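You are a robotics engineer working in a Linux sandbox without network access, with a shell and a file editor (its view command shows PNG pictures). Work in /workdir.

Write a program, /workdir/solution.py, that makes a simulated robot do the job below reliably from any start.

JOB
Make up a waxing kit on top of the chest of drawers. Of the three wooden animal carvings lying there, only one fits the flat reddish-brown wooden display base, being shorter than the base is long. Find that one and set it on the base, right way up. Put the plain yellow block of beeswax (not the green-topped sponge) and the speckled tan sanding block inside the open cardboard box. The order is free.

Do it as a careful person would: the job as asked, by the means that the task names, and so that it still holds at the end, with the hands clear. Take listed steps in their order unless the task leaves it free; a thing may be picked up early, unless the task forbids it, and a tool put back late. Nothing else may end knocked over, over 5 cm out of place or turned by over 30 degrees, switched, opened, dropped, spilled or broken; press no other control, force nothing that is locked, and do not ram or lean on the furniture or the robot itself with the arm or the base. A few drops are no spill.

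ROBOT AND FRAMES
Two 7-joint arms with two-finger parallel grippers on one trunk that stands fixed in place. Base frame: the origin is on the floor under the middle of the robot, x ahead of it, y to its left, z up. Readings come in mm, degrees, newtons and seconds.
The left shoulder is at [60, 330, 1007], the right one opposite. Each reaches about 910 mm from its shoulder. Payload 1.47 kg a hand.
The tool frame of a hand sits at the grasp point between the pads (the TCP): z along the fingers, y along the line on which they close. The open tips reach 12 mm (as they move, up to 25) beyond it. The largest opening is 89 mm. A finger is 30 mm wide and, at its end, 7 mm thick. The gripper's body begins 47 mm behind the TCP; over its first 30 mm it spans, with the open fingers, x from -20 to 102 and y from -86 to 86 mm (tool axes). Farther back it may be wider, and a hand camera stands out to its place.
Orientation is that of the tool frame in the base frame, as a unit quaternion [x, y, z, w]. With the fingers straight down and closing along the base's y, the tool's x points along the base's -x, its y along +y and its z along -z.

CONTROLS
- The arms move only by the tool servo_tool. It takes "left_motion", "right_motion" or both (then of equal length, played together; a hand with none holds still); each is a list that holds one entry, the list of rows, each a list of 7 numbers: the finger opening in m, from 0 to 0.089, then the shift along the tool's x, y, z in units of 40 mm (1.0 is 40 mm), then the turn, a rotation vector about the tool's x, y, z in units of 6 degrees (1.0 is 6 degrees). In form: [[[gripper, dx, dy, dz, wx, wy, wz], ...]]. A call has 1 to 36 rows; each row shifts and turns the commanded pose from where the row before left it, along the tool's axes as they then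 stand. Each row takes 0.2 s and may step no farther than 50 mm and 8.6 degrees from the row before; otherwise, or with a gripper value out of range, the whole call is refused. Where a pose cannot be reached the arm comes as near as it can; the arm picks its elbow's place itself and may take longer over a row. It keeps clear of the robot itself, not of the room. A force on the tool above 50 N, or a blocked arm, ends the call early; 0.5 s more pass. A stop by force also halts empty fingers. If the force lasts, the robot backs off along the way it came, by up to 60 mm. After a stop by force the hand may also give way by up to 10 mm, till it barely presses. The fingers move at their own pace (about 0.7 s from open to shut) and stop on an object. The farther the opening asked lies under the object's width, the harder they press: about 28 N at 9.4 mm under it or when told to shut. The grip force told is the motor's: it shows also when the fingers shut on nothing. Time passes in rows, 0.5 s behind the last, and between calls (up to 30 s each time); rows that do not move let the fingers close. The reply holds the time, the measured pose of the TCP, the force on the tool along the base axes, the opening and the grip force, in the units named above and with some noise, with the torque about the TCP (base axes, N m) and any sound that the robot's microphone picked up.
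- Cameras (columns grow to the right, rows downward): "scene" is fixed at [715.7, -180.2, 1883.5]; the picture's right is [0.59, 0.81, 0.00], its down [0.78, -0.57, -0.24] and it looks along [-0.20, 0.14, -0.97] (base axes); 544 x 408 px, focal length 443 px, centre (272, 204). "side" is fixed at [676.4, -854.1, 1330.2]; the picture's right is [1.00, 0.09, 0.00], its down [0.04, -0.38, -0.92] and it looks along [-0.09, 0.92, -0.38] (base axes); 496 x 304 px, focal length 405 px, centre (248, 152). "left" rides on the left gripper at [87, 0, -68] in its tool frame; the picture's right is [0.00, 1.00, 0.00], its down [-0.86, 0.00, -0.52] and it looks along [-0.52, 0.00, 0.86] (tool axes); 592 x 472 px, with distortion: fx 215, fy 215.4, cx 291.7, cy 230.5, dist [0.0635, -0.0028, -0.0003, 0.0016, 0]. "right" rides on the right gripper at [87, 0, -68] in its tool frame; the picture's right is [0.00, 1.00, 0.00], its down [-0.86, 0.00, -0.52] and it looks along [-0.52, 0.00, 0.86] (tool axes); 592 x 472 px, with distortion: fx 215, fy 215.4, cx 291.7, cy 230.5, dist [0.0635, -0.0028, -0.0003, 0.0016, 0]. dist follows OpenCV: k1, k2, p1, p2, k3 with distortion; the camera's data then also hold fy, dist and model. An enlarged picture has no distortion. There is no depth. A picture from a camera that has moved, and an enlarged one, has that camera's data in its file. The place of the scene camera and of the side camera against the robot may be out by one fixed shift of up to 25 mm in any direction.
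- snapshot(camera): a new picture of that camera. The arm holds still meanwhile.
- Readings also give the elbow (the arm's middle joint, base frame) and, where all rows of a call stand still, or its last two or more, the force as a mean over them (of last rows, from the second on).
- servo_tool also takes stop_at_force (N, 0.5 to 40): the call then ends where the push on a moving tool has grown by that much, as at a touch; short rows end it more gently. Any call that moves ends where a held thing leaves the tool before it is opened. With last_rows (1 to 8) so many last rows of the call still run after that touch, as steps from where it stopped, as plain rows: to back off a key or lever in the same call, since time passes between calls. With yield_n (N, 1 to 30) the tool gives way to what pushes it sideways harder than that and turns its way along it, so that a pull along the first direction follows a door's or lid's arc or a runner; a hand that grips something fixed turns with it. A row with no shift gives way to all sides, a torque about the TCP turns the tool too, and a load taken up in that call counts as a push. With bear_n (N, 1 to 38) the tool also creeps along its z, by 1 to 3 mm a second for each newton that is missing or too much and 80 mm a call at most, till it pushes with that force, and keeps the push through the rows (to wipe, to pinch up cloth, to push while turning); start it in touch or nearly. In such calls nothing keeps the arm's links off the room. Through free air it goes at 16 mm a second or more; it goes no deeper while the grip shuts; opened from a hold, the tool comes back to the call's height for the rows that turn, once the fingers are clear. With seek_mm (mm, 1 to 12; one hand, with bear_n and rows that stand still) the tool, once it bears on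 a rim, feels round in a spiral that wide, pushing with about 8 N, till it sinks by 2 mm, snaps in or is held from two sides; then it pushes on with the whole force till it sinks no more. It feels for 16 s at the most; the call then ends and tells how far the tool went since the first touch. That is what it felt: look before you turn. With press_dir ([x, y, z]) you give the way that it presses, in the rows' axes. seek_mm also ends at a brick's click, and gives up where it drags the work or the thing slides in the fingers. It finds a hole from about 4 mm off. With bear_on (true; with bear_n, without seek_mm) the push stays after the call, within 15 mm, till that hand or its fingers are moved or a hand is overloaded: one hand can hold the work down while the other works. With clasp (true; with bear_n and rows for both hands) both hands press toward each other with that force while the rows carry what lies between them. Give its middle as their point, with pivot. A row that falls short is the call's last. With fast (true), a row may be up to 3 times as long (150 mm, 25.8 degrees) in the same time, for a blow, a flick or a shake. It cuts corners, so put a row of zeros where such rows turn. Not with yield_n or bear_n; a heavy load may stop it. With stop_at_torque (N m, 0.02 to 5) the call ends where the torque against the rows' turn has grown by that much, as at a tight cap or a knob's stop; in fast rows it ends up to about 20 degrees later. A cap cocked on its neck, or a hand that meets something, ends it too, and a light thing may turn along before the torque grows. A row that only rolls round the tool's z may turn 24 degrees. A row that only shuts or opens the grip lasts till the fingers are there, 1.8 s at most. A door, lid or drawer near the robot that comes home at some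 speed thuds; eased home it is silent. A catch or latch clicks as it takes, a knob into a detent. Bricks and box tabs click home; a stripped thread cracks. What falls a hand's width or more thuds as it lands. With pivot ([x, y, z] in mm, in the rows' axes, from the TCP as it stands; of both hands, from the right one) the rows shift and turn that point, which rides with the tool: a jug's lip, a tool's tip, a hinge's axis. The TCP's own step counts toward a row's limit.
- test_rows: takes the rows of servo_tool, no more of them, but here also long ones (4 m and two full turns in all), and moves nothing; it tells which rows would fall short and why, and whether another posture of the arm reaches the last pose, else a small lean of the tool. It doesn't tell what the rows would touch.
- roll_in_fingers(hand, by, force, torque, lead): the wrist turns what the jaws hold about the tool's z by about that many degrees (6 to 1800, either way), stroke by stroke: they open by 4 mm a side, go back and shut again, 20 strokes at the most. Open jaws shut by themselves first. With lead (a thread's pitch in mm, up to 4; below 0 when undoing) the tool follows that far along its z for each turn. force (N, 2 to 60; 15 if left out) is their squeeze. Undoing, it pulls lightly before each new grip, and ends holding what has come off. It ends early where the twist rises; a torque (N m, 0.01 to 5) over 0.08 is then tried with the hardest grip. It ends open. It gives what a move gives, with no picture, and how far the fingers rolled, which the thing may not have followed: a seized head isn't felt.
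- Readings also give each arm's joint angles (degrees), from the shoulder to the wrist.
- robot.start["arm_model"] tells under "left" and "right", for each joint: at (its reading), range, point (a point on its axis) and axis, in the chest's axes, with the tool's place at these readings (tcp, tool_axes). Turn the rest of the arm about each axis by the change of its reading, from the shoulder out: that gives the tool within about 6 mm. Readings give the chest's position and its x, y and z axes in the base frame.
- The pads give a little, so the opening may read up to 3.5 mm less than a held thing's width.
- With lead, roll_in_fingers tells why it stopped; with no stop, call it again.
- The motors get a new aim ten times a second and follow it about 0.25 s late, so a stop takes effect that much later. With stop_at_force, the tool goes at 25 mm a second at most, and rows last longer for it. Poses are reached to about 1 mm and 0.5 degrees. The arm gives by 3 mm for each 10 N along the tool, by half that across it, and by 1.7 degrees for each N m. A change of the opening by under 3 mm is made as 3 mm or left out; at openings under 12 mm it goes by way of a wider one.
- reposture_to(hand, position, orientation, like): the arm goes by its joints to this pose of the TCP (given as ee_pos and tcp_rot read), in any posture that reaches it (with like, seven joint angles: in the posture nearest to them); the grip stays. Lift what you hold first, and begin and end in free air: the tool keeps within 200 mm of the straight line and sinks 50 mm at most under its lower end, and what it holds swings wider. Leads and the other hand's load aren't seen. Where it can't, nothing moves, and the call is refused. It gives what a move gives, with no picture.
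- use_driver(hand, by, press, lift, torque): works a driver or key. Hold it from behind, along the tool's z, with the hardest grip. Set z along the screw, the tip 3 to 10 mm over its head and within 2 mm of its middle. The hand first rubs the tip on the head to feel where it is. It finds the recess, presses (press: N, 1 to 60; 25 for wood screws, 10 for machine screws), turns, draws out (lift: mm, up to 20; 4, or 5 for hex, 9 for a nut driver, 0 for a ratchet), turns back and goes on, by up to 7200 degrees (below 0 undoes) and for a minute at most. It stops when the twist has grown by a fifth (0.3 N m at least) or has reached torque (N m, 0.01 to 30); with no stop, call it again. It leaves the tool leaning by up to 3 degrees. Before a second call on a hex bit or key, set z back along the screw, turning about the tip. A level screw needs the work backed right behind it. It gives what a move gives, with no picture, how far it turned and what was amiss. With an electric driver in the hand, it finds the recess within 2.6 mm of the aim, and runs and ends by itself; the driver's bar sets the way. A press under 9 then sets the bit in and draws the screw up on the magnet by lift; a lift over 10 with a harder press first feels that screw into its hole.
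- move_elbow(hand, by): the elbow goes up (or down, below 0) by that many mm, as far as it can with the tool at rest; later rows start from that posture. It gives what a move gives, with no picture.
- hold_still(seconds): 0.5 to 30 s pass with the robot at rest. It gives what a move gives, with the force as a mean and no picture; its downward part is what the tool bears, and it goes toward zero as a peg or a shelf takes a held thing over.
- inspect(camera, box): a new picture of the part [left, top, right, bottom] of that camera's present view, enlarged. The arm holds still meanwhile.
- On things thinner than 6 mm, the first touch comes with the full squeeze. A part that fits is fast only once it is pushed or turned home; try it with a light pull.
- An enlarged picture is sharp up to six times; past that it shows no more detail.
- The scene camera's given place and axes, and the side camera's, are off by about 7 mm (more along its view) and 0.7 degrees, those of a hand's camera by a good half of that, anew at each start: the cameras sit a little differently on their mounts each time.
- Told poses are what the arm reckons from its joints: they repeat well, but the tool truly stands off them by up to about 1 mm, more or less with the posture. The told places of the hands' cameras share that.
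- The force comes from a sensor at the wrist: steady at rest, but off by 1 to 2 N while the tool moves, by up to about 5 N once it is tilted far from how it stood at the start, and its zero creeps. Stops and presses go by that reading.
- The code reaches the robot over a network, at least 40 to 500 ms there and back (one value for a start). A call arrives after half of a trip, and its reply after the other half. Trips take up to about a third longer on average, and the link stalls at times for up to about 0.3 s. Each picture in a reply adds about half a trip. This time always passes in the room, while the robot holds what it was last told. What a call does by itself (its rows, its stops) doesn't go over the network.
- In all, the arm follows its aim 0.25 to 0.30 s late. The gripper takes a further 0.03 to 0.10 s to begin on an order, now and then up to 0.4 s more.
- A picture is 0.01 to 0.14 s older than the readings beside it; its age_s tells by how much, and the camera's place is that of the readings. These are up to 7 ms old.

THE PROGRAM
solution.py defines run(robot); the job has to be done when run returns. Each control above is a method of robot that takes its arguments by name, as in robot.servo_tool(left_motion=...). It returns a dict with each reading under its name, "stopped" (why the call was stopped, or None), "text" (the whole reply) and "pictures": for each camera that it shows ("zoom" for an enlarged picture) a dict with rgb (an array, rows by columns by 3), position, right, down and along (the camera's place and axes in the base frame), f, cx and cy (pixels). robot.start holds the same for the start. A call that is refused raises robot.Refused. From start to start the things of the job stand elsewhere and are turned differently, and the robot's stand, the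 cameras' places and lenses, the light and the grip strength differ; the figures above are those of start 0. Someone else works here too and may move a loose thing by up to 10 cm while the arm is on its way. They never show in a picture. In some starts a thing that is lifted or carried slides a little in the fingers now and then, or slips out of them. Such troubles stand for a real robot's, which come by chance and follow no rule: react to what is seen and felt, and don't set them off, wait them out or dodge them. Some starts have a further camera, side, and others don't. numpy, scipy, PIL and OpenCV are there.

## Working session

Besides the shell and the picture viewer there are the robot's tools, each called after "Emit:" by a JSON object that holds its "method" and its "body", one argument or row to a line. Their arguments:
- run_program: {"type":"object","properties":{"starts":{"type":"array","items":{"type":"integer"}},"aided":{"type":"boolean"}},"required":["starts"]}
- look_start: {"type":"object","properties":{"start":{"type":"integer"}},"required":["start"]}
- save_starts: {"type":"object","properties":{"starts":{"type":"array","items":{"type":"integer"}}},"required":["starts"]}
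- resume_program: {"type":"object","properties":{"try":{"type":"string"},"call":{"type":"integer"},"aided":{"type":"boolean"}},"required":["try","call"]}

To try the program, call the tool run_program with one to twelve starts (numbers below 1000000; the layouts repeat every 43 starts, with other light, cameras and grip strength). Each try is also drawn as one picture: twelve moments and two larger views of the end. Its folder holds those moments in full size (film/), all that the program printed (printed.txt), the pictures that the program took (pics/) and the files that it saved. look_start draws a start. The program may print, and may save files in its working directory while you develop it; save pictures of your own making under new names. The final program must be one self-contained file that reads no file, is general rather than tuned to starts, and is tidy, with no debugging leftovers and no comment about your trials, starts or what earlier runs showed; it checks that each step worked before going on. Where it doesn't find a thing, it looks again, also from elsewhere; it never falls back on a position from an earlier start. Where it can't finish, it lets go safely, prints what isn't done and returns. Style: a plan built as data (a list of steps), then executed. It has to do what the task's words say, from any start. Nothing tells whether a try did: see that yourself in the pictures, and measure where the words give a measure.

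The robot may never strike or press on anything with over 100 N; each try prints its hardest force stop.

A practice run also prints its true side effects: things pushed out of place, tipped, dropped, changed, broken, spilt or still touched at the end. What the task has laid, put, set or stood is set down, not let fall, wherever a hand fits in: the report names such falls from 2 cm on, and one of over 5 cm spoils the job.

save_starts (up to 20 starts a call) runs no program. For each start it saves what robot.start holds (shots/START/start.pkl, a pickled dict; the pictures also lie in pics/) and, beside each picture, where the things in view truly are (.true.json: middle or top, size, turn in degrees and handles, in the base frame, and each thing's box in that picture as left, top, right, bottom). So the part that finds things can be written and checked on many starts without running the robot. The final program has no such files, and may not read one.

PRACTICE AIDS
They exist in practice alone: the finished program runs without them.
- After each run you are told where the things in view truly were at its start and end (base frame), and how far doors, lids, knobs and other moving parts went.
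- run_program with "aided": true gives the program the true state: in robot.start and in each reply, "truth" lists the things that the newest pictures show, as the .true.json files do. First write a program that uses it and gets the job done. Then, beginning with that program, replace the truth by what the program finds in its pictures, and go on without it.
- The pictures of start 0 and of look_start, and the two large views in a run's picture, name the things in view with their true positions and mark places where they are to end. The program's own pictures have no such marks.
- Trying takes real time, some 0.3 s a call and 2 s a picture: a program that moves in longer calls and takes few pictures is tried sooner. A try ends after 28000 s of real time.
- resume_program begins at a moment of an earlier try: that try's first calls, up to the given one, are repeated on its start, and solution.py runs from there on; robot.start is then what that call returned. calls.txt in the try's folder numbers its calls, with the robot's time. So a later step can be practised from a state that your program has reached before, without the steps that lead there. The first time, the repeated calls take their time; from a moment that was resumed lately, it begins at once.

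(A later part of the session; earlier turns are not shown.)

```bash
cd /workdir/dev; cat src/c_plan.py
```

```text
# ---------------------------------------------------------------- planning

@dataclass
class Grasp:
    """A hand's pose in the frame of the thing it takes, and the thing's width between the pads."""
    hand: str
    tool: np.ndarray
    width: float
    opening: float


@dataclass
class Packing:
    """How a block goes into the box. The knuckles are wider than the box, so it goes in askew."""
    tilt: float
    grip_at: float
    way: list                                  # along, across, height above the floor, turn


PACKING = {'sand': Packing(15, 20, [(-25, 0, 95, 25), (-25, 0, 55, 25), (-40, 0, 48, 40), (-40, 0, 0, 40)]),
           'wax': Packing(20, 14, [(46, 0, 95, 47), (46, 0, 55, 47), (57, 4, 45, 47), (57, 4, 0, 47)])}
SIDES = list(product((0, 180), (1, -1)))       # the box may be filled from either end, askew either way
HAND_ROOM = (pose(x=25), (170, 190))           # what the hand takes up round a block, clear of the box
BOX_ROOM = (250, 165)                          # the box with its flaps


def take_across(hand, thing, turn, tilt, grip_at, depth, roll=0.0, spare=18.0):
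    """The grasp whose fingertips end depth under the top of a thing, closing across it."""
    width = thing.waist or thing.size[1 - turn // 90 % 2]
    tips = pose(yaw=turn) @ hand_pose(grip_at, 0, thing.size[2] - depth, 0, tilt, roll)
    return Grasp(hand, backed_off(tips, fingertip(width)), width, min(OPEN, width + spare))


def carving_grasp(hand, carving, turn, tilt, skew):
    """Across the body, behind the limbs, with the pads' lowest corner just above the top.

    The pads are centred on the body's widest point, some way up; a dome held off it is squeezed out.
    """
    lean = np.radians(tilt)
    ahead, depth = 15 * np.cos(lean) - 7.5 / np.tan(2 * lean), carving.size[2] - 3 - 15 * np.sin(lean)
    grasp = take_across(hand, carving, turn + skew, tilt, ahead, depth, spare=16)
    return replace(grasp, tool=pose(x=carving.grip_at - 1.5 - 0.3 * abs(skew)) @ grasp.tool)


def packing_grasp(hand, block, turn=0):
    how = PACKING[block.name]
    return take_across(hand, block, turn, how.tilt, min(how.grip_at, block.size[0] / 5), 16)


def way_in(way, end, sense):
    """The poses of a block on its way into the box, in the box's frame."""
    along, across, height, turn = np.array(way, float).T
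    return pose(yaw=end) @ pose(along, sense * across, height + CARD, sense * turn)


class Planner(World):
    """The moves that are possible among the things."""

    def without(self, *names):
        return Planner(self.top, {name: thing for name, thing in self.things.items() if name not in names})

    def solids(self):
        return [solid for thing in self.others('labels') for solid in thing.solids()]

    def has_room(self, grasp, at, margin=4.0):
        """Whether the open hand can come down, and then straight on, to this grasp at that pose."""
        tools = backed_off(at @ grasp.tool, np.array([0, 0.5, 1]) * STANDOFF)
        lowest = apply(tools[0], hand_points(grasp.width))[:, 2].min()
        if slack(grasp.hand, tools).min() < 2 * margin or lowest < TOP + 1.5:
            return False
        tools = np.concatenate([tools, pose(z=np.array([30, 60])) @ tools[-1]])
        return clearance(apply(tools, hand_points(grasp.opening)), self.solids()) > margin

    def route(self, hand, start, goal, points):
        """The lowest way from start to goal that keeps these points of hand and load clear."""
        solids, lowest = self.solids(), max(start[2, 3], goal[2, 3])
        for height in np.arange(lowest, max(lowest + 1, FREE_HEIGHT + 90), 15):
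            ends = [pose(z=height - end[2, 3]) @ end for end in (start, goal)]
            if abs(wrist_turn(hand, start) - wrist_turn(hand, goal)) > 120:
                middle = (start[:2, 3] + goal[:2, 3]) / 2
                ends.insert(1, hand_pose(*middle, height, outward(hand, middle), 20))
            ends = [within_reach(hand, end) for end in ends]
            tools = np.concatenate([ends[0][None]] + [between(a, b, 12, 6) for a, b in zip(ends, ends[1:])])
            swept = apply(tools, points)
            if min(clearance(swept, solids), swept[..., 2].min() - TOP - 10) > 14:
                break
        return ends + [goal]

    # -- the carving

    def mounting(self, tries):
        """A grasp on the carving and a pose for it on the base, lengthwise if the arm can.

        The more tries there have been, the more the hand is leaned.
        """
        carving, base = self['carving'], self['base']
        round_base = self.without('carving', 'base')
        round_carving = round_base if base.holds(carving) else self.without('carving')
        hands = sorted(SHOULDERS, key=lambda hand: hand != nearer_hand(base.xy))
        tilts = np.roll((25, 35, 45, 52), -(tries // 2))
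        for skews in ((0,), (10, -10), (18, -18), (26, -26)):
            grasps = [carving_grasp(hand, carving, turn, tilt, skew)
                      for hand, tilt, turn, skew in product(hands, tilts, (0, 180), skews)]
            grasps = [grasp for grasp in grasps if round_carving.has_room(grasp, carving.at)]
            for askew, grasp, end, sense in product((0, 12, 25, 90, 40, 75, 55), grasps, (0, 180), (1, -1)):
                place = base.at @ pose(z=base.size[2], yaw=end + sense * askew)
                if (max(abs(wrist_turn(grasp.hand, at @ grasp.tool)) for at in (place, carving.at)) < 110
                        and round_base.has_room(grasp, place, margin=6)):
                    return grasp, place
        raise Trouble('there is no room for the hand to move the carving')

    # -- the blocks

    def fillings(self):
        """The ways to fill the box: for each loose block, its poses on the way in.

        The second block goes beside the first or, where that leaves no room, on top of it.
        """
        loose = self.loose_blocks()
        plain = [{name: way_in(PACKING[name].way, *side) for name in loose} for side in SIDES]
        inside = [self[name] for name in BLOCKS if self.in_box(name)]
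        if not inside or not loose:
            return plain
        name, lies = loose[0], np.linalg.inv(self['box'].at) @ inside[0].at
        for room in (4, 0):
            for aside in (0, 3, 6, 9):
                way = np.subtract(PACKING[name].way, np.outer((0, 0, 1, 1), (0, aside * (name == 'wax'), 0, 0)))
                ways = [way_in(way, *side) for side in SIDES]
                beside = [{name: way} for way in ways if gap(way[-1], self[name].size, lies, inside[0].size) > room]
                if beside:
                    return beside
        along, height = np.clip(lies[0, 3], -35, 35), inside[0].size[2]
        way = [(0.7 * along, 0, 95, 30), (0.7 * along, 0, 60, 30), (along, 0, 52, 40), (along, 0, height, 40)]
        return [{name: way_in(np.multiply(way, (-1 if end else 1, 1, 1, 1)), end, sense)} for end, sense in SIDES]

    def packing_slack(self, hand, box_at, filling):
        """How much reach is to spare all along the ways in, with the box at these poses."""
        tools = [tool for name, way in filling.items() for tool in way @ packing_grasp(hand, self[name]).tool]
        return np.min([slack(hand, box_at @ tool) for tool in tools], axis=0)

    def grasp_to_pack(self, hand, name, margin):
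        """The packing grasp on a block as it lies, or None."""
        block, around = self[name], self.without(name)
        grasps = sorted((packing_grasp(hand, block, turn) for turn in (0, 180)),
                        key=lambda grasp: abs(wrist_turn(hand, block.at @ grasp.tool)))
        return next((grasp for grasp in grasps if around.has_room(grasp, block.at, margin)), None)

    def packing(self, name, margin=3.0):
        """The grasp and the way in with which a block can be packed as things stand, or None."""
        for hand in sorted(SHOULDERS, key=lambda hand: hand != nearer_hand(self['box'].xy)):
            filling = max(self.fillings(), key=lambda filling: self.packing_slack(hand, self['box'].at, filling))
            grasp = self.grasp_to_pack(hand, name, margin)
            if grasp and self.packing_slack(hand, self['box'].at, filling) > 2 * margin:
                return grasp, filling[name]
        return None

    def shifting(self, name, hand, box_way):
        """A grasp on a block and a free place from where that hand can pack it, off the box's way."""
        block, box = self[name], self['box']
        reach, side, turn = grid(np.arange(380, 760, 12), spaced(60, 1.5), spaced(90, 15))
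        heading = np.radians(outward(hand, box_way[-1][:2, 3]) + side)
        x, y = SHOULDERS[hand][:2, None] + reach * np.array([np.cos(heading), np.sin(heading)])
        spots = pose(x, y, TOP, np.degrees(heading) + turn)
        spots = spots[self.overhang(block, spots).max(-1) < -8]
        free = slack(hand, spots @ packing_grasp(hand, block).tool) > 30
        for at in box_way[::2]:
            free &= gap(spots, block.size, at, box.size) > 30
        for at in (box.at, box_way[-1]):
            free &= gap(spots @ HAND_ROOM[0], HAND_ROOM[1], at, BOX_ROOM) > 5
        for other in self.others(name, 'box'):
            free &= gap(spots, np.add(block.size, (0, 50 * (other.name != 'labels'), 0)), other.at, other.size) > 12
            if other.name in BLOCKS:
                free &= gap(spots, block.size, other.at, np.add(other.size, (0, 50, 0))) > 12
        spots = spots[free]
        cost = np.linalg.norm(spots[:, :2, 3] - block.xy, axis=1) + 2 * np.abs(wrist_turn(hand, spots))
        spots = spots[np.argsort(cost + 3 * np.maximum(0, 30 + self.overhang(block, spots).max(-1)))]
        around = self.without(name)
        for grasp, level in self.grasps_to_shift(name) if len(spots) else ():
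            for spot in spots[slack(grasp.hand, spots @ level.tool) > 15][:12]:
                if around.has_room(level, spot):
                    return grasp, level, spot
        return None

    def grasps_to_shift(self, name, margin=4.0):
        """Grasps on a block, plainest first, each with the level grasp that it leads to."""
        block, around = self[name], self.without(name)
        hands = sorted(SHOULDERS, key=lambda hand: hand != nearer_hand(block.xy))
        for roll, spare, turn, tilt, back, hand in product((0, 7, -7, 14, -14), (18, 9), (0, 180, 90, 270),
                                                           (15, 0, 30, 42), (0, 15), hands):
            depth = min(20, block.size[2] - 4 - 15 * np.sin(np.radians(tilt)) - 38 * abs(np.sin(np.radians(roll))))
            grasp = take_across(hand, block, turn, tilt, -back, depth, roll, spare)
            if grasp.width < OPEN - 6 and around.has_room(grasp, block.at, margin):
                level = take_across(hand, block, turn, tilt, -back, depth, 0, 10)
                for end in (0, 180):
                    yield grasp, replace(level, tool=pose(yaw=end) @ level.tool)

    # -- the box

    @staticmethod
    def pinches():
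        """Grasps on the box's flaps. A flap takes on the fingers' lean, so that is always the same."""
        box = Thing('box', pose(), SIZES['box'])
        return [(k, Grasp(hand, box.flap(k) @ hand_pose(0, -sense * back, 53, 90 * sense, tilt), CARD, 32.0))
                for k, sense, tilt, hand in product(range(4), (1, -1), (25, 44), SHOULDERS)
                for back in ((0, 55) if k % 2 else (12,))]

    @staticmethod
    def pinch_slack(k, pinch, box_at):
        """The reach to spare for a pinch; flaps that face away, toward the wall, are left alone."""
        tools = box_at @ pinch.tool
        facing = wrap(yaw_of(box_at) + 90 * k - outward(pinch.hand, tools[..., :2, 3]))
        return np.min([slack(pinch.hand, tools), slack(pinch.hand, backed_off(tools)),
                       3 * (np.abs(facing) - 45), 3 * (120 - np.abs(wrist_turn(pinch.hand, tools)))], 0)

    def pinch_for(self, way):
        """The pinch that takes the box farthest along a way, and that part of the way."""
        choices = []
        for k, pinch in self.pinches():
            room = np.minimum.accumulate(self.pinch_slack(k, pinch, way))
            length = int((room > np.minimum(room[0] - 1, 8)).sum()) * (room[0] > 2)
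            if length > 1:
                choices.append((length + min(room[length - 1], 60) / 100, pinch))
        if not choices:
            raise Trouble('no flap of the box can be reached')
        length, pinch = max(choices, key=lambda choice: choice[0])
        return pinch, way[:int(length)]

    def box_ways(self, start_at):
        """The shortest ways on which the box can slide from a pose, in steps that one pinch can make.

        Returns a grid of poses, the cost of getting to each and a function that gives the way there.
        """
        box, step, axes = self['box'], 12.0, (spaced(30, 1), spaced(30, 1), spaced(6, 1))
        x, y, turn = grid(*axes)
        poses = pose(start_at[0, 3] + step * x, start_at[1, 3] + step * y, TOP, yaw_of(start_at) + 9 * turn)
        start = len(poses) // 2
        usable = (self.overhang(box, poses) <= np.maximum(self.overhang(box, start_at) + 2, -12)).all(-1)
        tight = np.zeros(len(poses))
        for other in self.others('box', *filter(self.in_box, BLOCKS)):
            room = gap(poses, box.size, other.at, other.size)
            usable &= room >= min(room[start] - 1, 12)
            tight = np.maximum(tight, 1 - room / 35)
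        served = np.zeros(len(poses), np.int64)    # one bit for each pinch that reaches a pose
        for bit, (k, pinch) in enumerate(self.pinches()):
            served[usable] |= (self.pinch_slack(k, pinch, poses[usable]) > 14).astype(np.int64) << bit
            served[start] |= int(self.pinch_slack(k, pinch, start_at) > 2) << bit
        index = np.where(served, np.arange(len(poses)), -1).reshape([len(axis) for axis in axes])
        index, links = np.pad(index, 1, constant_values=-1), []
        for move in product((-1, 0, 1), repeat=3):
            there = np.roll(index, move, (0, 1, 2))
            both = (index >= 0) & (there >= 0) & (served[index] & served[there] != 0)
            length = step * np.linalg.norm(np.multiply(move, (1, 1, 1.5)))
            links.append((index[both], there[both], length * (1 + 2 * tight[there[both]])))
        source, target, length = (np.concatenate(part) for part in zip(*links))
        graph = sparse.csr_matrix((length, (source, target)), shape=(len(poses),) * 2)
        cost, previous = dijkstra(graph, indices=start, return_predecessors=True)

        def way_to(node):
            nodes = [node]
            while nodes[-1] != start:
                nodes.append(previous[nodes[-1]])
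            return poses[nodes[::-1]]

        return poses, cost + 60 * tight, way_to

    def loading(self, loose):
        """Where to draw the box so that these blocks can be packed, or None if there is no such place.

        Returns the box's way there and the shiftings (name, grasp, level grasp, spot) needed beforehand.
        """
        plans = []
        for shifted in (names for count in range(len(loose) + 1) for names in combinations(loose, count)):
            poses, cost, way_to = self.without(*shifted).box_ways(self['box'].at)
            for hand in SHOULDERS:
                grasps = {name: self.without('box', *shifted).grasp_to_pack(hand, name, margin=6)
                          for name in loose if name not in shifted}
                if None in grasps.values():
                    continue
                nodes = np.flatnonzero(np.isfinite(cost))
                room = np.max([self.packing_slack(hand, poses[nodes], filling) for filling in self.fillings()], 0)
                nodes = nodes[room > 20]
                for name, grasp in grasps.items():
                    turned = self[name].at @ pose(yaw=yaw_of(grasp.tool)) @ HAND_ROOM[0]
                    nodes = nodes[gap(poses[nodes], BOX_ROOM, turned, HAND_ROOM[1]) > 0]
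                nodes = nodes[np.argsort(cost[nodes])]
                plans += [(cost[node] + 200 * len(shifted), hand, shifted, way_to(node))
                          for node in nodes[[k for k in (0, 10, 40, 150, 500) if k < len(nodes)]]]
        for _, hand, shifted, way in sorted(plans, key=lambda plan: plan[0]):
            in_the_way = {name for name in shifted if gap(way, SIZES['box'], self[name].at, self[name].size).min() < 12}
            for order in (names for count in range(len(shifted) + 1) for names in permutations(shifted, count)):
                moves = self.rehearse(order, hand, way, loose) if in_the_way <= set(order) else None
                if moves is not None:
                    return way, moves
        return None

    def rehearse(self, order, hand, way, loose):
        """The shiftings of some blocks, if after them and the box's slide the loose ones can be packed."""
        after, moves = self.without(), []
        for name in order:
            move = after.shifting(name, hand, way)
            if not move:
                return None
            moves.append((name, *move))
            after.note(replace(self[name], at=move[2]))
        after.note(replace(self['box'], at=way[-1]))
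        return moves if all(after.packing(name, margin=6) for name in loose) else None

    def clearing(self, name):
        """Where to slide the box so that it no longer shuts in a block: as from loading, or None."""
        if any(self.grasps_to_shift(name)) or not any(self.without('box').grasps_to_shift(name, margin=10)):
            return None
        poses, cost, way_to = self.box_ways(self['box'].at)
        nodes = np.argsort(cost)[1:np.isfinite(cost).sum()]
        for node in (nodes[k] for k in np.geomspace(10, 10000, 50).astype(int) if k < len(nodes)):
            after = self.without()
            after.note(replace(self['box'], at=poses[node]))
            if any(after.grasps_to_shift(name, margin=10)):
                return way_to(node), []
        return None

    def way_home(self, home):
        """The way on which the box slides back."""
        box = self['box']
        poses, cost, way_to = self.box_ways(home)
        miss = np.linalg.norm(poses[:, :2, 3] - box.xy, axis=1) + 2 * np.abs(wrap(yaw_of(poses) - yaw_of(box.at)))
        way = way_to(int(np.argmin(np.where(np.isfinite(cost), miss, np.inf))))[::-1]
        return np.concatenate([box.at[None], way])
```

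```bash
cd /workdir/dev; sed -n 1,420p src/d_exec.py
```

```text
# ---------------------------------------------------------------- moving an arm

@dataclass
class Load:
    """What a hand holds, how, and the pose of the hand at which it was taken."""
    name: str
    grasp: Grasp
    taken_at: np.ndarray
    lost: bool = False


class Arm:
    """One arm with its gripper and camera."""

    def __init__(self, robot, hand):
        self.robot, self.hand = robot, hand
        self.order = OPEN                      # the opening asked of the fingers
        self.load = None
        self.parked = False
        self.note(robot.start)
        self.mount = camera_mount(robot.start['pictures'][hand], self.width)

    def note(self, reply):
        """Keep the readings of a reply. Returns why its call was stopped, if it was."""
        self.at = np.eye(4)
        self.at[:3, :3] = Rotation.from_quat(reply[f'{self.hand}_tcp_rot']).as_matrix()
        self.at[:3, 3] = reply[f'{self.hand}_ee_pos']
        self.width = reply[f'{self.hand}_grip_width']
        return reply['stopped']

    def play(self, rows, **options):
        motion = [[[self.order / 1000, *map(float, row)] for row in rows]]
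        try:
            return self.note(self.robot.servo_tool(**{f'{self.hand}_motion': motion}, **options))
        except self.robot.Refused as refusal:
            raise Trouble(f'a move was refused: {refusal}') from refusal

    def check_load(self, stopped=None):
        if self.load and (self.width < self.load.grasp.width / 2 or 'left the tool' in (stopped or '')):
            self.load.lost = True
            raise Slip(f'the {WORDS[self.load.name]} slipped out of the fingers')

    def move(self, tools, step=30.0, turn=6.0, touch=None, within=8.0):
        """Go through the poses. With touch (N), stop where something is met and return True."""
        if slack(self.hand, np.array(tools)).min() < -8:
            raise Trouble(f'a pose is out of reach for the {self.hand} arm')
        self.parked = False
        path = [self.at]
        for tool in tools:
            path += list(between(path[-1], tool, step, turn))
        steps = np.linalg.inv(path[:-1]) @ path[1:]
        rows = np.c_[steps[:, :3, 3] / 40, Rotation.from_matrix(steps[:, :3, :3]).as_rotvec(degrees=True) / 6]
        for first in range(0, len(rows), 36):
            stopped = self.play(rows[first:first + 36], **({'stop_at_force': touch} if touch else {}))
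            DEBUG('move', self.hand, np.round(self.at[:3, 3]), np.round(apart(self.at, path[min(first + 36, len(rows))]), 1), round(self.width, 1), stopped)
            self.check_load(stopped)
            if stopped and touch:
                return True
            if stopped:
                raise Bump(f'the {self.hand} arm was stopped: {stopped}')
        distance, angle = apart(self.at, path[-1])
        if distance > within or angle > 5:
            raise Trouble(f'the {self.hand} arm fell short by {distance:.0f} mm and {angle:.0f} degrees')
        return False

    def grip(self, opening):
        self.order = float(min(opening, OPEN))
        self.play(np.zeros((1, 6)))
        DEBUG('grip', opening, self.width)
        return self.width

    def swing_to(self, tool):
        """Go by the joints to a pose in free air, ending with the fingers open and the elbow up."""
        if self.load:
            raise Trouble(f'the {self.hand} hand still holds the {WORDS[self.load.name]}')
        if self.at[2, 3] < FREE_HEIGHT - 10:
            self.move([within_reach(self.hand, pose(z=FREE_HEIGHT - self.at[2, 3]) @ self.at)])
        if self.width < OPEN - 3:
            self.grip(OPEN)
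        start = self.robot.start
        joints = posture(start['arm_model'][self.hand], np.array(start['chest position']), tool)
        self.parked = False
        try:
            stopped = self.note(self.robot.reposture_to(
                hand=self.hand, position=tool[:3, 3].tolist(), like=joints.tolist(),
                orientation=Rotation.from_matrix(tool[:3, :3]).as_quat().tolist()))
        except self.robot.Refused:
            DEBUG('refused')
            stopped = self.move([tool])
        DEBUG('swing', self.hand, np.round(self.at[:3, 3]), np.round(apart(self.at, tool), 1), stopped)
        if stopped:
            raise Bump(f'the {self.hand} arm was stopped: {stopped}')

    def back_off(self):
        self.move([within_reach(self.hand, backed_off(self.at), spare=0)], step=12, within=25)

    def draw_in(self):
        """Feel the way up and then straight back toward the robot, out from among the furniture."""
        for way, length in (((0, 0, 1), FREE_HEIGHT - self.at[2, 3]), ((-1, 0, 0), self.at[0, 3] - PARKED[0])):
            if length > 10:
                count = min(36, int(length / 20) + 1)
                row = [*(way @ self.at[:3, :3] * length / count / 40), 0, 0, 0]
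                if self.play([row] * count, stop_at_force=10):
                    raise Bump(f'the {self.hand} hand met something while it was drawn in')

    def park(self):
        if not self.parked:
            self.swing_to(hand_pose(*np.multiply(PARKED, (1, np.sign(SHOULDERS[self.hand][1]), 1)), 0, 10))
            self.parked = True

    def view(self, load_parts=()):
        """A picture from the hand at rest, with the hand and its load masked out."""
        self.check_load(self.note(self.robot.hold_still(seconds=0.5)))
        picture = self.robot.snapshot(camera=self.hand)['pictures'][self.hand]
        return View(picture, self.at @ self.mount, [*hand_parts(self.at, self.width), *load_parts])


# ---------------------------------------------------------------- the job

class Job:
    """The steps of the job. Each can be begun again after a mishap."""

    def __init__(self, robot):
        self.robot = robot
        self.arms = {hand: Arm(robot, hand) for hand in SHOULDERS}
        self.world = Planner()
        self.mounting_tries = 0
        self.bumps = 0
        self.missed = set()                    # what the last look from close by did not show
        self.home = None                       # where the box stood before it was drawn near

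    def use(self, hand):
        for other in self.arms.values():
            if other.hand != hand:
                other.park()
        return self.arms[hand]

    # -- looking

    def hover(self, xy, heading=None, height=FREE_HEIGHT, tilt=31.0, hand=None):
        """Bring a hand's camera above a place."""
        arm = self.use(hand or nearer_hand(xy))
        heading = outward(arm.hand, xy) if heading is None else heading
        arm.swing_to(within_reach(arm.hand, pose(*xy, yaw=heading) @ hand_pose(-45, 0, height, 0, tilt)))
        return arm

    def observe(self, arm, *names):
        """Take a picture from where the hand is. Returns whether it shows the first thing named."""
        held = arm.load and replace(self.world[arm.load.name], at=arm.at @ np.linalg.inv(arm.load.grasp.tool))
        view = arm.view([held.hull()] if held else [])
        seen = self.world.take_in([view], names, held and held.name)
        DEBUG('observe', names, seen)
        return names[0] in seen

    def overlook(self, xy, heading):
        """A wide view from high above a place, which also tells more of the top's outline."""
        view = self.hover(xy, heading, TOP + 340, 28).view()
        self.world.extend_top(view)
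        return view

    def survey(self):
        """Look over the whole top, from more and more places while anything is missing."""
        world, views = self.world, []
        if world.top is None:
            rough = View(self.robot.snapshot(camera='scene')['pictures']['scene']).top_points()
            middle = rectangle('top', rough, 0).xy if len(rough) else STRAIGHT_AHEAD
            views.append(self.overlook(0.82 * middle, bearing(middle)))
        for places, depth in (((1, -1), -1), ((1.4, 0, -1.5), -0.4), ((1.4, 0.5, -0.6, -1.7), -1.4)):
            for along in places:
                views.append(self.overlook(*world.vantage(along, depth)))
            world.map_all(views)
            DEBUG('survey', len(views), world.missing())
            if 'box' in world.things and set(world.missing()) & set(BLOCKS):
                self.observe(self.hover(world['box'].xy), 'box', *world.missing())
            if not world.missing():
                return

    def find(self, name, *also, hand=None):
        """Look at a thing from straight above; if it is not there, from aside and then all over."""
        world = self.world
        for aside in (0, 0, 90, -90, 0, 0):
            if name not in world.things:
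                self.survey()
            aim = 'box' if world.in_box(name) else name
            xy = world[aim].xy
            arm = self.hover(xy + aside * pose(yaw=bearing(xy))[:2, 1], height=FREE_HEIGHT + abs(aside) / 2, hand=hand)
            if self.observe(arm, name, aim, *also):
                if np.linalg.norm(world['box' if world.in_box(name) else name].xy - xy) < 50:
                    return
            elif aside < 0:
                del world.things[name]
        raise Trouble(f'the {WORDS[name]} was not found')

    # -- handling

    def travel(self, arm, goal):
        points, world = hand_points(arm.order), self.world
        if arm.load:
            sag = SAG if arm.load.name in BLOCKS else 0
            foot = apply(np.linalg.inv(arm.load.grasp.tool), world[arm.load.name].outline() - (0, 0, sag))
            points, world = np.r_[hand_points(arm.load.grasp.width), foot], world.without(arm.load.name)
        arm.move(world.route(arm.hand, arm.at, goal, points))

    def approach(self, arm, name, tool):
        """Bring the hand to a pose in a thing's frame, and make sure that nothing has been moved.

        A thing that is twice found from above but not from close by is left to the sense of touch.
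        """
        before = dict(self.world.things)
        self.travel(arm, within_reach(arm.hand, before[name].at @ tool))
        if not self.observe(arm, name) and name not in self.missed:
            self.missed.add(name)
            raise Trouble(f'the {WORDS[name]} is not to be seen where it was')
        self.missed.discard(name)
        for other in {name, *self.world.loose_blocks()} & set(before):
            if moved(before[other], self.world[other]):
                raise Trouble(f'the {WORDS[other]} is not where it was')

    def take(self, name, grasp):
        arm = self.use(grasp.hand)
        if arm.parked:
            self.hover(self.world[name].xy, hand=arm.hand)
        arm.order = grasp.opening
        self.approach(arm, name, backed_off(grasp.tool))
        tool = self.world[name].at @ grasp.tool
        if arm.move([backed_off(tool), tool], step=5, touch=6) and apart(arm.at, tool)[0] > 3:
            raise Trouble(f'the fingers met something on the way to the {WORDS[name]}')
        width = arm.grip(0)
        propped = self.world[name].size[2] if name in BLOCKS else 0    # a block propped up is held by two edges
        if not grasp.width - min(8, grasp.width / 2) < width < np.hypot(grasp.width, propped) + 5:
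            arm.grip(grasp.opening)
            raise Trouble(f'the fingers closed to {width:.0f} mm on the {WORDS[name]}')
        arm.load = Load(name, grasp, tool)
        return arm

    def lower(self, arm, tool):
        """Lower the load till it rests. Returns how far above the pose meant the hand has stopped."""
        way = tool[:3, 3] - arm.at[:3, 3]
        way /= np.linalg.norm(way)
        if not arm.move([pose(*(-10 * way)) @ tool], step=5, touch=6):
            arm.move([pose(*(3 * way)) @ tool], step=1.5, touch=5)
        if arm.at[2, 3] - tool[2, 3] > 4:
            arm.move([pose(*(2 * way)) @ tool], step=1.5, touch=7)
        DEBUG('lowered', np.round(arm.at[:3, 3] - tool[:3, 3], 1))
        return arm.at[2, 3] - tool[2, 3]

    def let_go(self, arm, spare):
        """Open the fingers, and take the load to be under them."""
        load, arm.load = arm.load, None
        lies = arm.at @ np.linalg.inv(load.grasp.tool)
        self.world.note(replace(self.world[load.name], at=pose(*lies[:2, 3], TOP, yaw_of(lies)), doubt=np.inf))
        self.world.fallen = self.world.fallen | {load.name} if load.lost else self.world.fallen - {load.name}
        arm.grip(max(load.grasp.width, arm.width) + spare)

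    def set_down(self, arm, tool, early=15.0):
        self.travel(arm, poised(tool))
        if self.lower(arm, tool) > early:
            raise Trouble(f'something is in the way under the {WORDS[arm.load.name]}')
        self.let_go(arm, 12)
        arm.back_off()

    def slide_box(self, way):
        """Slide the box along a way, as far as one pinch on a flap can take it."""
        pinch, way = self.world.pinch_for(way)
        arm = self.take('box', pinch)
        if self.home is None:
            self.home = self.world['box'].at
        track = np.c_[way[:, :2, 3], np.unwrap(yaw_of(way), period=360)]
        track[1:-1] = (track[:-2] + track[1:-1] + track[2:]) / 3
        if arm.move(pose(track[1:, 0], track[1:, 1], TOP, track[1:, 2]) @ pinch.tool, step=6, turn=2.5, touch=14):
            raise Trouble('the box is held up on its way')
        self.let_go(arm, 24)
        arm.back_off()
        self.find('box', hand=arm.hand)

    def shift(self, name, grasp, level, spot):
        """Lay a block down elsewhere on the top."""
        arm = self.take(name, grasp)
        arm.back_off()
        arm.load = Load(name, level, spot @ level.tool)
        self.set_down(arm, spot @ level.tool)
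        self.find(name, hand=arm.hand)

    def free_hand(self, arm, last_resort):
        """Put back what a hand holds, or let go of what is held up anyway, and draw the hand back."""
        if arm.load and (arm.load.lost or arm.load.name == 'box'):
            self.let_go(arm, 16)
        elif arm.load and last_resort:
            arm.move([pose(z=arm.load.taken_at[2, 3] - arm.at[2, 3]) @ arm.at], step=5, touch=6)
            self.let_go(arm, 12)
        if arm.at[2, 3] < FREE_HEIGHT - 40:
            arm.back_off()
        if arm.load:
            self.set_down(arm, arm.load.taken_at, early=np.inf)

    def recover(self, bumped):
        """Free the hands; after a bump, also bring them back to the robot."""
        self.bumps += bumped
        for last_resort in (False, False, True):
            try:
                for arm in self.arms.values():
                    self.free_hand(arm, last_resort)
                    if bumped and not last_resort:
                        arm.draw_in()
                return
            except Trouble as trouble:
                DEBUG('further', trouble)
                print(f'Trying to free the hands: {trouble}.')

    # -- steps

    def gather(self):
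        for arm in self.arms.values():
            arm.draw_in()
        self.withdraw()

    def mount_carving(self):
        world = self.world
        self.find('base')
        self.find('carving')
        if world.mounted():
            return
        grasp, place = world.mounting(self.mounting_tries)
        self.mounting_tries += 1
        on_base = np.linalg.inv(world['base'].at) @ place @ grasp.tool
        arm = self.take('carving', grasp)
        arm.back_off()
        self.approach(arm, 'base', poised(on_base))
        self.set_down(arm, world['base'].at @ on_base)
        self.find('carving', 'base', hand=arm.hand)

    def make_ready(self, name):
        """Shift blocks and draw the box near, till a hand can put this block into it."""
        world = self.world
        for thing in ('box', *(block for block in world.loose_blocks() if block != name), name):
            self.find(thing)
        for _ in range(8):
            if world.in_box(name) or world.packing(name):
                return
            loading = world.loading(world.loose_blocks()) or world.loading([name]) or world.clearing(name)
            if not loading:
                break
            way, shiftings = loading
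            DEBUG('loading', np.round(way[-1][:2, 3]), round(yaw_of(way[-1])), len(way), [(s[0], np.round(s[3][:2, 3])) for s in shiftings])
            if shiftings:
                self.shift(*shiftings[0])
            else:
                self.slide_box(way)
        raise Trouble(f'no hand can take the {WORDS[name]} and reach into the box with it')

    def pack(self, name):
        world = self.world
        self.make_ready(name)
        if world.in_box(name):
            return
        grasp, way = world.packing(name)
        arm = self.take(name, grasp)
        arm.back_off()
        arm.load.grasp = packing_grasp(arm.hand, world[name])
        way = way @ arm.load.grasp.tool
        self.approach(arm, 'box', pose(z=70) @ way[0])
        above, entering, turned, down = world['box'].at @ way
        arm.move([within_reach(arm.hand, pose(z=45) @ above)], step=12, turn=4)
        try:
            if arm.move([above, entering, turned], step=5, turn=3, touch=7) or self.lower(arm, down) > 32:
                raise Trouble(f'the {WORDS[name]} met something on its way into the box')
            self.let_go(arm, 7)
        except Slip:
            self.let_go(arm, 7)
            raise
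        finally:
            way_out = [tool for tool in (turned, entering, above) if tool[2, 3] > arm.at[2, 3] - 2]
            arm.move(way_out or [arm.at], step=10, turn=4)
        self.find(name, hand=arm.hand)

    def return_box(self):
        self.find('box')
        if not self.box_is_home():
            self.slide_box(self.world.way_home(self.home))

    def box_is_home(self):
        if self.home is None:
            return True
        return self.world.sure_of('box') and np.less(apart(self.home, self.world['box'].at), (14, 7)).all()

    def review(self):
        """Look at the base and into the box once more."""
        self.find('base', *self.world.things.keys() & {'carving'})
        self.find('box', *BLOCKS)

    def withdraw(self):
        for arm in self.arms.values():
            arm.park()


# ---------------------------------------------------------------- the plan

@dataclass
class Step:
    """One step of the plan. Where it has a check, it is done when, and only when, that holds."""
    words: str
    act: Callable
    check: Callable = None


def make_plan(job):
    world = job.world
    mount = Step('set the carving that fits on the display base', job.mount_carving, world.mounted)
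    packs = [Step(f'put the {WORDS[name]} in the box', partial(job.pack, name), partial(world.packed, name))
             for name in BLOCKS]
    return [Step('draw the hands in', job.gather),
            Step('look over the top', job.survey),
            mount,
            *packs,
            mount,                             # in case the box stood in the way at first
            Step('slide the box back to its place', job.return_box, job.box_is_home),
            Step('look the work over', job.review),
            Step('bring the hands clear', job.withdraw)]
```

```bash
cd /workdir/dev; sed -n 420,449p src/d_exec.py; cat src/a_geom.py
```

```text
            Step('bring the hands clear', job.withdraw)]


def carry_out(job, step):
    """Try a step till it is done, recovering from each mishap."""
    for _ in range(TRIES):
        if job.bumps >= BUMPS or step.check and step.check():
            return
        DEBUG('==', step.words)
        try:
            step.act()
            if not step.check:
                return
        except Trouble as trouble:
            DEBUG('trouble', trouble)
            print(f'Trying to {step.words}: {trouble}.')
            job.recover(isinstance(trouble, Bump))


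def run(robot):
    job = Job(robot)
    plan = make_plan(job)
    for _ in range(ROUNDS):
        for step in plan:
            carry_out(job, step)
        undone = list(dict.fromkeys(step.words for step in plan if step.check and not step.check()))
        if not undone:
            break
    undone += [f'set down the {WORDS[name]}, which slipped and lies where it fell' for name in job.world.fallen]
    print('Not done: ' + '; '.join(undone) + '.' if undone else 'The waxing kit is made up.')
"""Make up a waxing kit on the chest of drawers.

The carving that fits goes on the display base; the beeswax and the sanding block go on the
floor of the box. Where the box stands too far off for a hand to reach down into it, it is
drawn nearer by a flap and slid back to its place afterwards.

Lengths are in mm and angles in degrees. A pose is a 4 x 4 matrix in the base frame.
"""
from dataclasses import dataclass, field, replace
from functools import lru_cache, partial
from itertools import combinations, permutations, product
from typing import Callable

import cv2
import numpy as np
from scipy import ndimage, sparse
from scipy.sparse.csgraph import dijkstra
from scipy.spatial.transform import Rotation

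TOP = 860.0                                    # height of the chest's top
SIZES = {'box': (216, 126, 74), 'labels': (110, 70, 1), 'base': (120, 85, 20),
         'wax': (80, 50, 25), 'sand': (110, 62, 30)}
CARVING_HEIGHT = 24.0
OBSTACLE_HEIGHT = 48.0
BLOCKS = ('sand', 'wax')
WORDS = {'wax': 'beeswax', 'sand': 'sanding block', 'base': 'display base', 'box': 'box', 'carving': 'short carving'}
CARD = 3.0                                     # thickness of the box's walls, floor and flaps
FLAPS = [(110, 77, 59, 63), (65, 82, 103.5, 61)] * 2   # hinge's distance and height, half width, length
FLAP_LEAN = 11.0                               # how far an open flap leans outward, give or take 3
SHOULDERS = {'left': np.array([60.0, 330.0, 1007.0]), 'right': np.array([60.0, -330.0, 1007.0])}
STRAIGHT_AHEAD = np.array([700.0, 0.0])        # where to look first if the fixed camera does not show the top
OPEN = 88.8                                    # widest opening of the fingers
FREE_HEIGHT = TOP + 225                        # a hand this high is clear of everything on the top
STANDOFF = 60.0                                # straight run along the fingers before a grasp
SAG = 32.0                                     # how far a block's end may sink if it pivots in the fingers
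PARKED = (330.0, 300.0, 1230.0)                # where the left hand waits; the right one waits opposite
TRIES, ROUNDS = 10, 2                          # for each step, and for the plan as a whole
BUMPS = 2                                      # the work is given up when the arms have run into things this often
FINGERS_DOWN = np.diag([1.0, -1.0, -1.0, 1.0])


class Trouble(Exception):
    """A step did not go as planned."""


class Slip(Trouble):
    """The load has left the fingers."""


class Bump(Trouble):
    """An arm has run into something."""


# ---------------------------------------------------------------- poses and solids

def pose(x=0.0, y=0.0, z=0.0, yaw=0.0, pitch=0.0, roll=0.0):
    """A pose from a place and angles; arrays of them give an array of poses."""
    values = np.stack(np.broadcast_arrays(x, y, z, yaw, pitch, roll), -1).astype(float)
    flat = values.reshape(-1, 6)
    out = np.tile(np.eye(4), (len(flat), 1, 1))
    out[:, :3, :3] = Rotation.from_euler('ZYX', flat[:, 3:], degrees=True).as_matrix()
    out[:, :3, 3] = flat[:, :3]
    return out.reshape(values.shape[:-1] + (4, 4))


def hand_pose(x, y, z, yaw, tilt, roll=0.0):
    """Fingers down with the camera's side toward yaw; tilt leans the fingertips that way."""
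    return pose(x, y, z, yaw, -tilt, roll) @ FINGERS_DOWN


def apply(frame, points):
    return np.asarray(points, float) @ np.swapaxes(frame[..., :3, :3], -1, -2) + frame[..., None, :3, 3]


def wrap(angle, period=360.0):
    return (angle + period / 2) % period - period / 2


def bearing(vector):
    return np.degrees(np.arctan2(vector[..., 1], vector[..., 0]))


def yaw_of(frame):
    return bearing(frame[..., :3, 0])


def apart(a, b):
    """Distance and angle between two poses."""
    turn = Rotation.from_matrix(a[:3, :3].T @ b[:3, :3]).magnitude()
    return np.linalg.norm(a[:3, 3] - b[:3, 3]), np.degrees(turn)


def between(a, b, step, turn):
    """Evenly spaced poses after a up to b, at most step and turn apart."""
    distance, angle = apart(a, b)
    count = max(1, int(np.ceil(max(distance / step, angle / turn))))
    share = np.arange(1, count + 1)[:, None] / count
    axis = Rotation.from_matrix(a[:3, :3].T @ b[:3, :3]).as_rotvec()
    out = np.tile(np.eye(4), (count, 1, 1))
    out[:, :3, :3] = a[:3, :3] @ Rotation.from_rotvec(axis * share).as_matrix()
    out[:, :3, 3] = a[:3, 3] + (b[:3, 3] - a[:3, 3]) * share
    return out


def backed_off(tool, by=STANDOFF):
    return tool @ pose(z=-by)


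def poised(tool):
    """The pose from which a load is lowered: back along the fingers, and only a little higher."""
    return backed_off(tool, 32 / -tool[2, 2])


def corners(half):
    return np.array(list(product((-1, 1), repeat=len(half)))) * np.asarray(half, float)


def grid(*axes):
    """All combinations of the values on the axes, as one flat array for each axis."""
    return [axis.ravel() for axis in np.meshgrid(*axes, indexing='ij')]


def spaced(reach, step):
    return np.arange(-(reach // step), reach // step + 1) * step


def dotted(line, step):
    """Points along a broken line."""
    line = np.asarray(line, float)
    return np.concatenate([np.linspace(a, b, int(np.linalg.norm(b - a) / step) + 2)
                           for a, b in zip(line, line[1:])])


@lru_cache(None)
def edge_lines(half):
    points, ahead = [], []
    for a, b in combinations(corners(half), 2):
        length = np.linalg.norm(b - a)
        if np.count_nonzero(b - a) == 1 and length > 12:
            on_edge = a + (b - a) / length * np.linspace(4, length - 4, int(length / 6))[:, None]
            points.append(on_edge)
            ahead.append(on_edge + (b - a) / length)
    return np.array([np.concatenate(points), np.concatenate(ahead)])


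def clearance(points, solids):
    """Least distance from the points to the solids, each a pose and three half sizes."""
    points = points.reshape(-1, 3)
    least = np.inf
    for frame, half in solids:
        out = np.abs((points - frame[:3, 3]) @ frame[:3, :3]) - half
        least = min(least, (np.linalg.norm(np.maximum(out, 0), axis=1) + np.minimum(out.max(1), 0)).min())
    return least


def gap(a, size_a, b, size_b):
    """Gap between two rectangles on the top (below 0: overlap); a and b may be arrays of poses."""
    offset = b[..., :2, 3] - a[..., :2, 3]
    sides = [frame[..., :2, k] * size[k] / 2 for frame, size in ((a, size_a), (b, size_b)) for k in (0, 1)]
    widest = -np.inf
    for axis in (frame[..., :2, k] for frame in (a, b) for k in (0, 1)):
        span = sum(np.abs((side * axis).sum(-1)) for side in sides)
        widest = np.maximum(widest, np.abs((offset * axis).sum(-1)) - span)
    return widest


@dataclass
class Thing:
    """Something on the top. Its pose is at the middle of its foot, x along its length."""
    name: str
    at: np.ndarray
    size: tuple
    leans: np.ndarray = field(default_factory=lambda: np.full(4, FLAP_LEAN))   # of a box's flaps
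    waist: float = 0.0                         # width of a carving's body
    grip_at: float = 0.0                       # where along a carving its body is widest
    shape: np.ndarray = None                   # a carving's outline, in its own frame
    doubt: float = np.inf                      # how far off its pose may be

    @property
    def xy(self):
        return self.at[:2, 3]

    def holds(self, other, inset=0.0):
        """Whether the middle of another thing lies over this one, at least inset from its edges."""
        return gap(self.at, self.size, other.at, (0, 0)) < -inset

    def flap(self, k):
        """Pose of a flap's hinge in the box's frame: x outward, z up along the flap."""
        return pose(yaw=90 * k) @ pose(FLAPS[k][0], 0, FLAPS[k][1], pitch=self.leans[k])

    def solids(self):
        half = np.array(self.size) / 2
        if self.name != 'box':
            return [(self.at @ pose(z=half[2]), half)]
        parts = []
        for k, (_, _, width, length) in enumerate(FLAPS):
            wall = pose(yaw=90 * k) @ pose(half[k % 2] - CARD / 2, 0, half[2])
            parts += [(wall, (CARD / 2, half[1 - k % 2], half[2])),
                      (self.flap(k) @ pose(z=length / 2), (CARD / 2, width, length / 2))]
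        return [(self.at @ part, np.array(half)) for part, half in parts]

    def outline(self):
        """Points along the edges of its foot, in its own frame."""
        ring = corners(np.array(self.size[:2]) / 2)[[0, 1, 3, 2, 0]]
        return dotted(np.c_[ring, np.zeros(5)], 8)

    def foot(self, at):
        """The corners of its foot at these poses."""
        return apply(at, np.c_[corners(np.array(self.size[:2]) / 2), np.zeros(4)])

    def parts(self):
        """The corners of its convex parts."""
        whole = apply(self.at @ pose(z=self.size[2] / 2), corners(np.array(self.size) / 2))
        return [whole] + [apply(frame, corners(half)) for frame, half in self.solids()[1:]]

    def hull(self):
        """Points that span it closely: a carving's outline, else its corners."""
        return self.parts()[0] if self.shape is None else apply(self.at, self.shape)

    def rims(self, outward):
        """Matching points round its foot and round its upper edge, set outward by so much."""
        foot, upper = [], []
        for k in range(4):
            along = np.linspace(-0.85, 0.85, 9 if k % 2 else 6) * self.size[1 - k % 2] / 2
            edge = np.c_[np.full_like(along, outward), along, 0 * along]
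            side = pose(yaw=90 * k) @ pose(x=self.size[k % 2] / 2)
            foot.append(apply(side, edge))
            upper.append(apply(self.flap(k) @ pose(z=FLAPS[k][3]) if self.name == 'box'
                               else side @ pose(z=self.size[2]), edge))
        return np.array([np.concatenate(foot), np.concatenate(upper)])

    def edge_points(self):
        """Points on all its edges and, for each, a point a little farther along that edge."""
        lines = [apply(frame, edge_lines(tuple(half))) for frame, half in self.solids()]
        return np.concatenate(lines, axis=1)


# ---------------------------------------------------------------- the hand's shape and reach

def fingertip(opening):
    """How far the fingertips reach beyond the TCP."""
    return np.sqrt(55 ** 2 - (opening / 2 - 9) ** 2) - 29.9


@lru_cache(None)
def hand_points(opening):
    """Points on the edges of fingers, knuckles, body, wrist, camera and plug, in the tool frame."""
    pad, tip = opening / 2, fingertip(opening)
    bend = np.arcsin((pad - 9) / 55) + np.radians(27)
    knuckle = (6.5, 35 + 56.4 * np.sin(bend), 56.4 * np.cos(bend) - 90.9)
    fourfold = [[(15, pad, tip), (15, pad + 7, tip), (15, pad + 7, tip - 9), (13, pad + 17, tip - 46)],
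                [(7, pad + 15, tip - 12), (7, pad + 31, tip - 57), knuckle, (6.5, 45, -95)],
                [(25, 0, -48), (25, 40, -48), (38, 35, -155), (35, 35, -280)],
                [(20, 52, -60), (20, 52, -170)]]
    twofold = [[(76, 12, -82), (95, 12, -68), (110, 12, -88), (91, 12, -101), (37, 12, -125)],
               [(-32, 17, -86), (-56, 17, -86), (-56, 17, -123)]]
    points = [dotted(line, 7) * (x, y, 1) for line in fourfold for x in (1, -1) for y in (1, -1)]
    points += [dotted(line, 7) * (1, y, 1) for line in twofold for y in (1, 0, -1)]
    return np.concatenate(points)


def slack(hand, tool):
    """How much farther the arm could stretch at these poses; below 0 they are out of reach."""
    axis = tool[..., :3, 2]
    to_shoulder = SHOULDERS[hand] - (tool[..., :3, 3] - 247 * axis)
    along = (to_shoulder * axis).sum(-1)
    across = np.linalg.norm(to_shoulder - along[..., None] * axis, axis=-1)
    wrist_room = (150 - np.abs(wrist_turn(hand, tool))) * 3
    return np.minimum(649 - np.hypot(along, across - 76), wrist_room)


def outward(hand, xy):
    return bearing(xy - SHOULDERS[hand][:2])


def wrist_turn(hand, tool):
    return wrap(yaw_of(tool) - outward(hand, tool[..., :2, 3]))


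def nearer_hand(xy):
    return min(SHOULDERS, key=lambda hand: np.linalg.norm(xy - SHOULDERS[hand][:2]))


def within_reach(hand, tool, spare=15.0):
    """The pose, leaned outward and then drawn in as far as the arm needs to reach it."""
    tool, way = tool.copy(), pose(yaw=outward(hand, tool[:2, 3]))
    lean = (way @ pose(pitch=-2) @ way.T)[:3, :3]
    for _ in range(60):
        if slack(hand, tool) > spare:
            break
        if tool[:3, 2] @ way[:3, 0] < 0.7:
            tool[:3, :3] = lean @ tool[:3, :3]
        else:
            tool[:3, 3] -= 5 * way[:3, 0]
    return tool


def posture(model, chest, tool):
    """Joint angles for a pose, with the elbow up and the arm as little twisted as can be."""
    rest, limits = np.array(model['at']), np.array(model['range'])
    origins, axes = np.array(model['point']) + chest, np.array(model['axis'], float)
    axes /= np.linalg.norm(axes, axis=1, keepdims=True)
    tool_at_rest = np.eye(4)
    tool_at_rest[:3, :3], tool_at_rest[:3, 3] = np.array(model['tool_axes']).T, model['tcp'] + chest
    heading = bearing(backed_off(tool, 200)[:3, 3] - origins[0])
    sense = np.sign(axes[0, 2])
    plain = np.array([sense * heading, 30, 0, 80, 0, 60, -sense * wrap(yaw_of(tool) - heading)])
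    joints = plain.copy()
    for _ in range(60):
        chain, links = np.eye(4), []
        for origin, axis, angle in zip(origins, axes, np.radians(joints - rest)):
            links.append((apply(chain, [origin])[0], chain[:3, :3] @ axis))
            turn = np.eye(4)
            turn[:3, :3] = Rotation.from_rotvec(axis * angle).as_matrix()
            turn[:3, 3] = origin - turn[:3, :3] @ origin
            chain = chain @ turn
        now = chain @ tool_at_rest
        error = np.r_[tool[:3, 3] - now[:3, 3], 200 * Rotation.from_matrix(tool[:3, :3] @ now[:3, :3].T).as_rotvec()]
        jacobian = np.array([np.r_[np.cross(axis, now[:3, 3] - origin), 200 * axis] for origin, axis in links]).T
        inverse = jacobian.T @ np.linalg.inv(jacobian @ jacobian.T + 50 * np.eye(6))
        untwist = np.radians(plain - joints) * (0, 0, 0.3, 0, 0.1, 0, 0)
        change = np.degrees(inverse @ (error - jacobian @ untwist) + untwist)
        joints = np.clip(joints + change / max(1, np.abs(change).max() / 15), limits[:, 0] + 3, limits[:, 1] - 3)
    return joints
```

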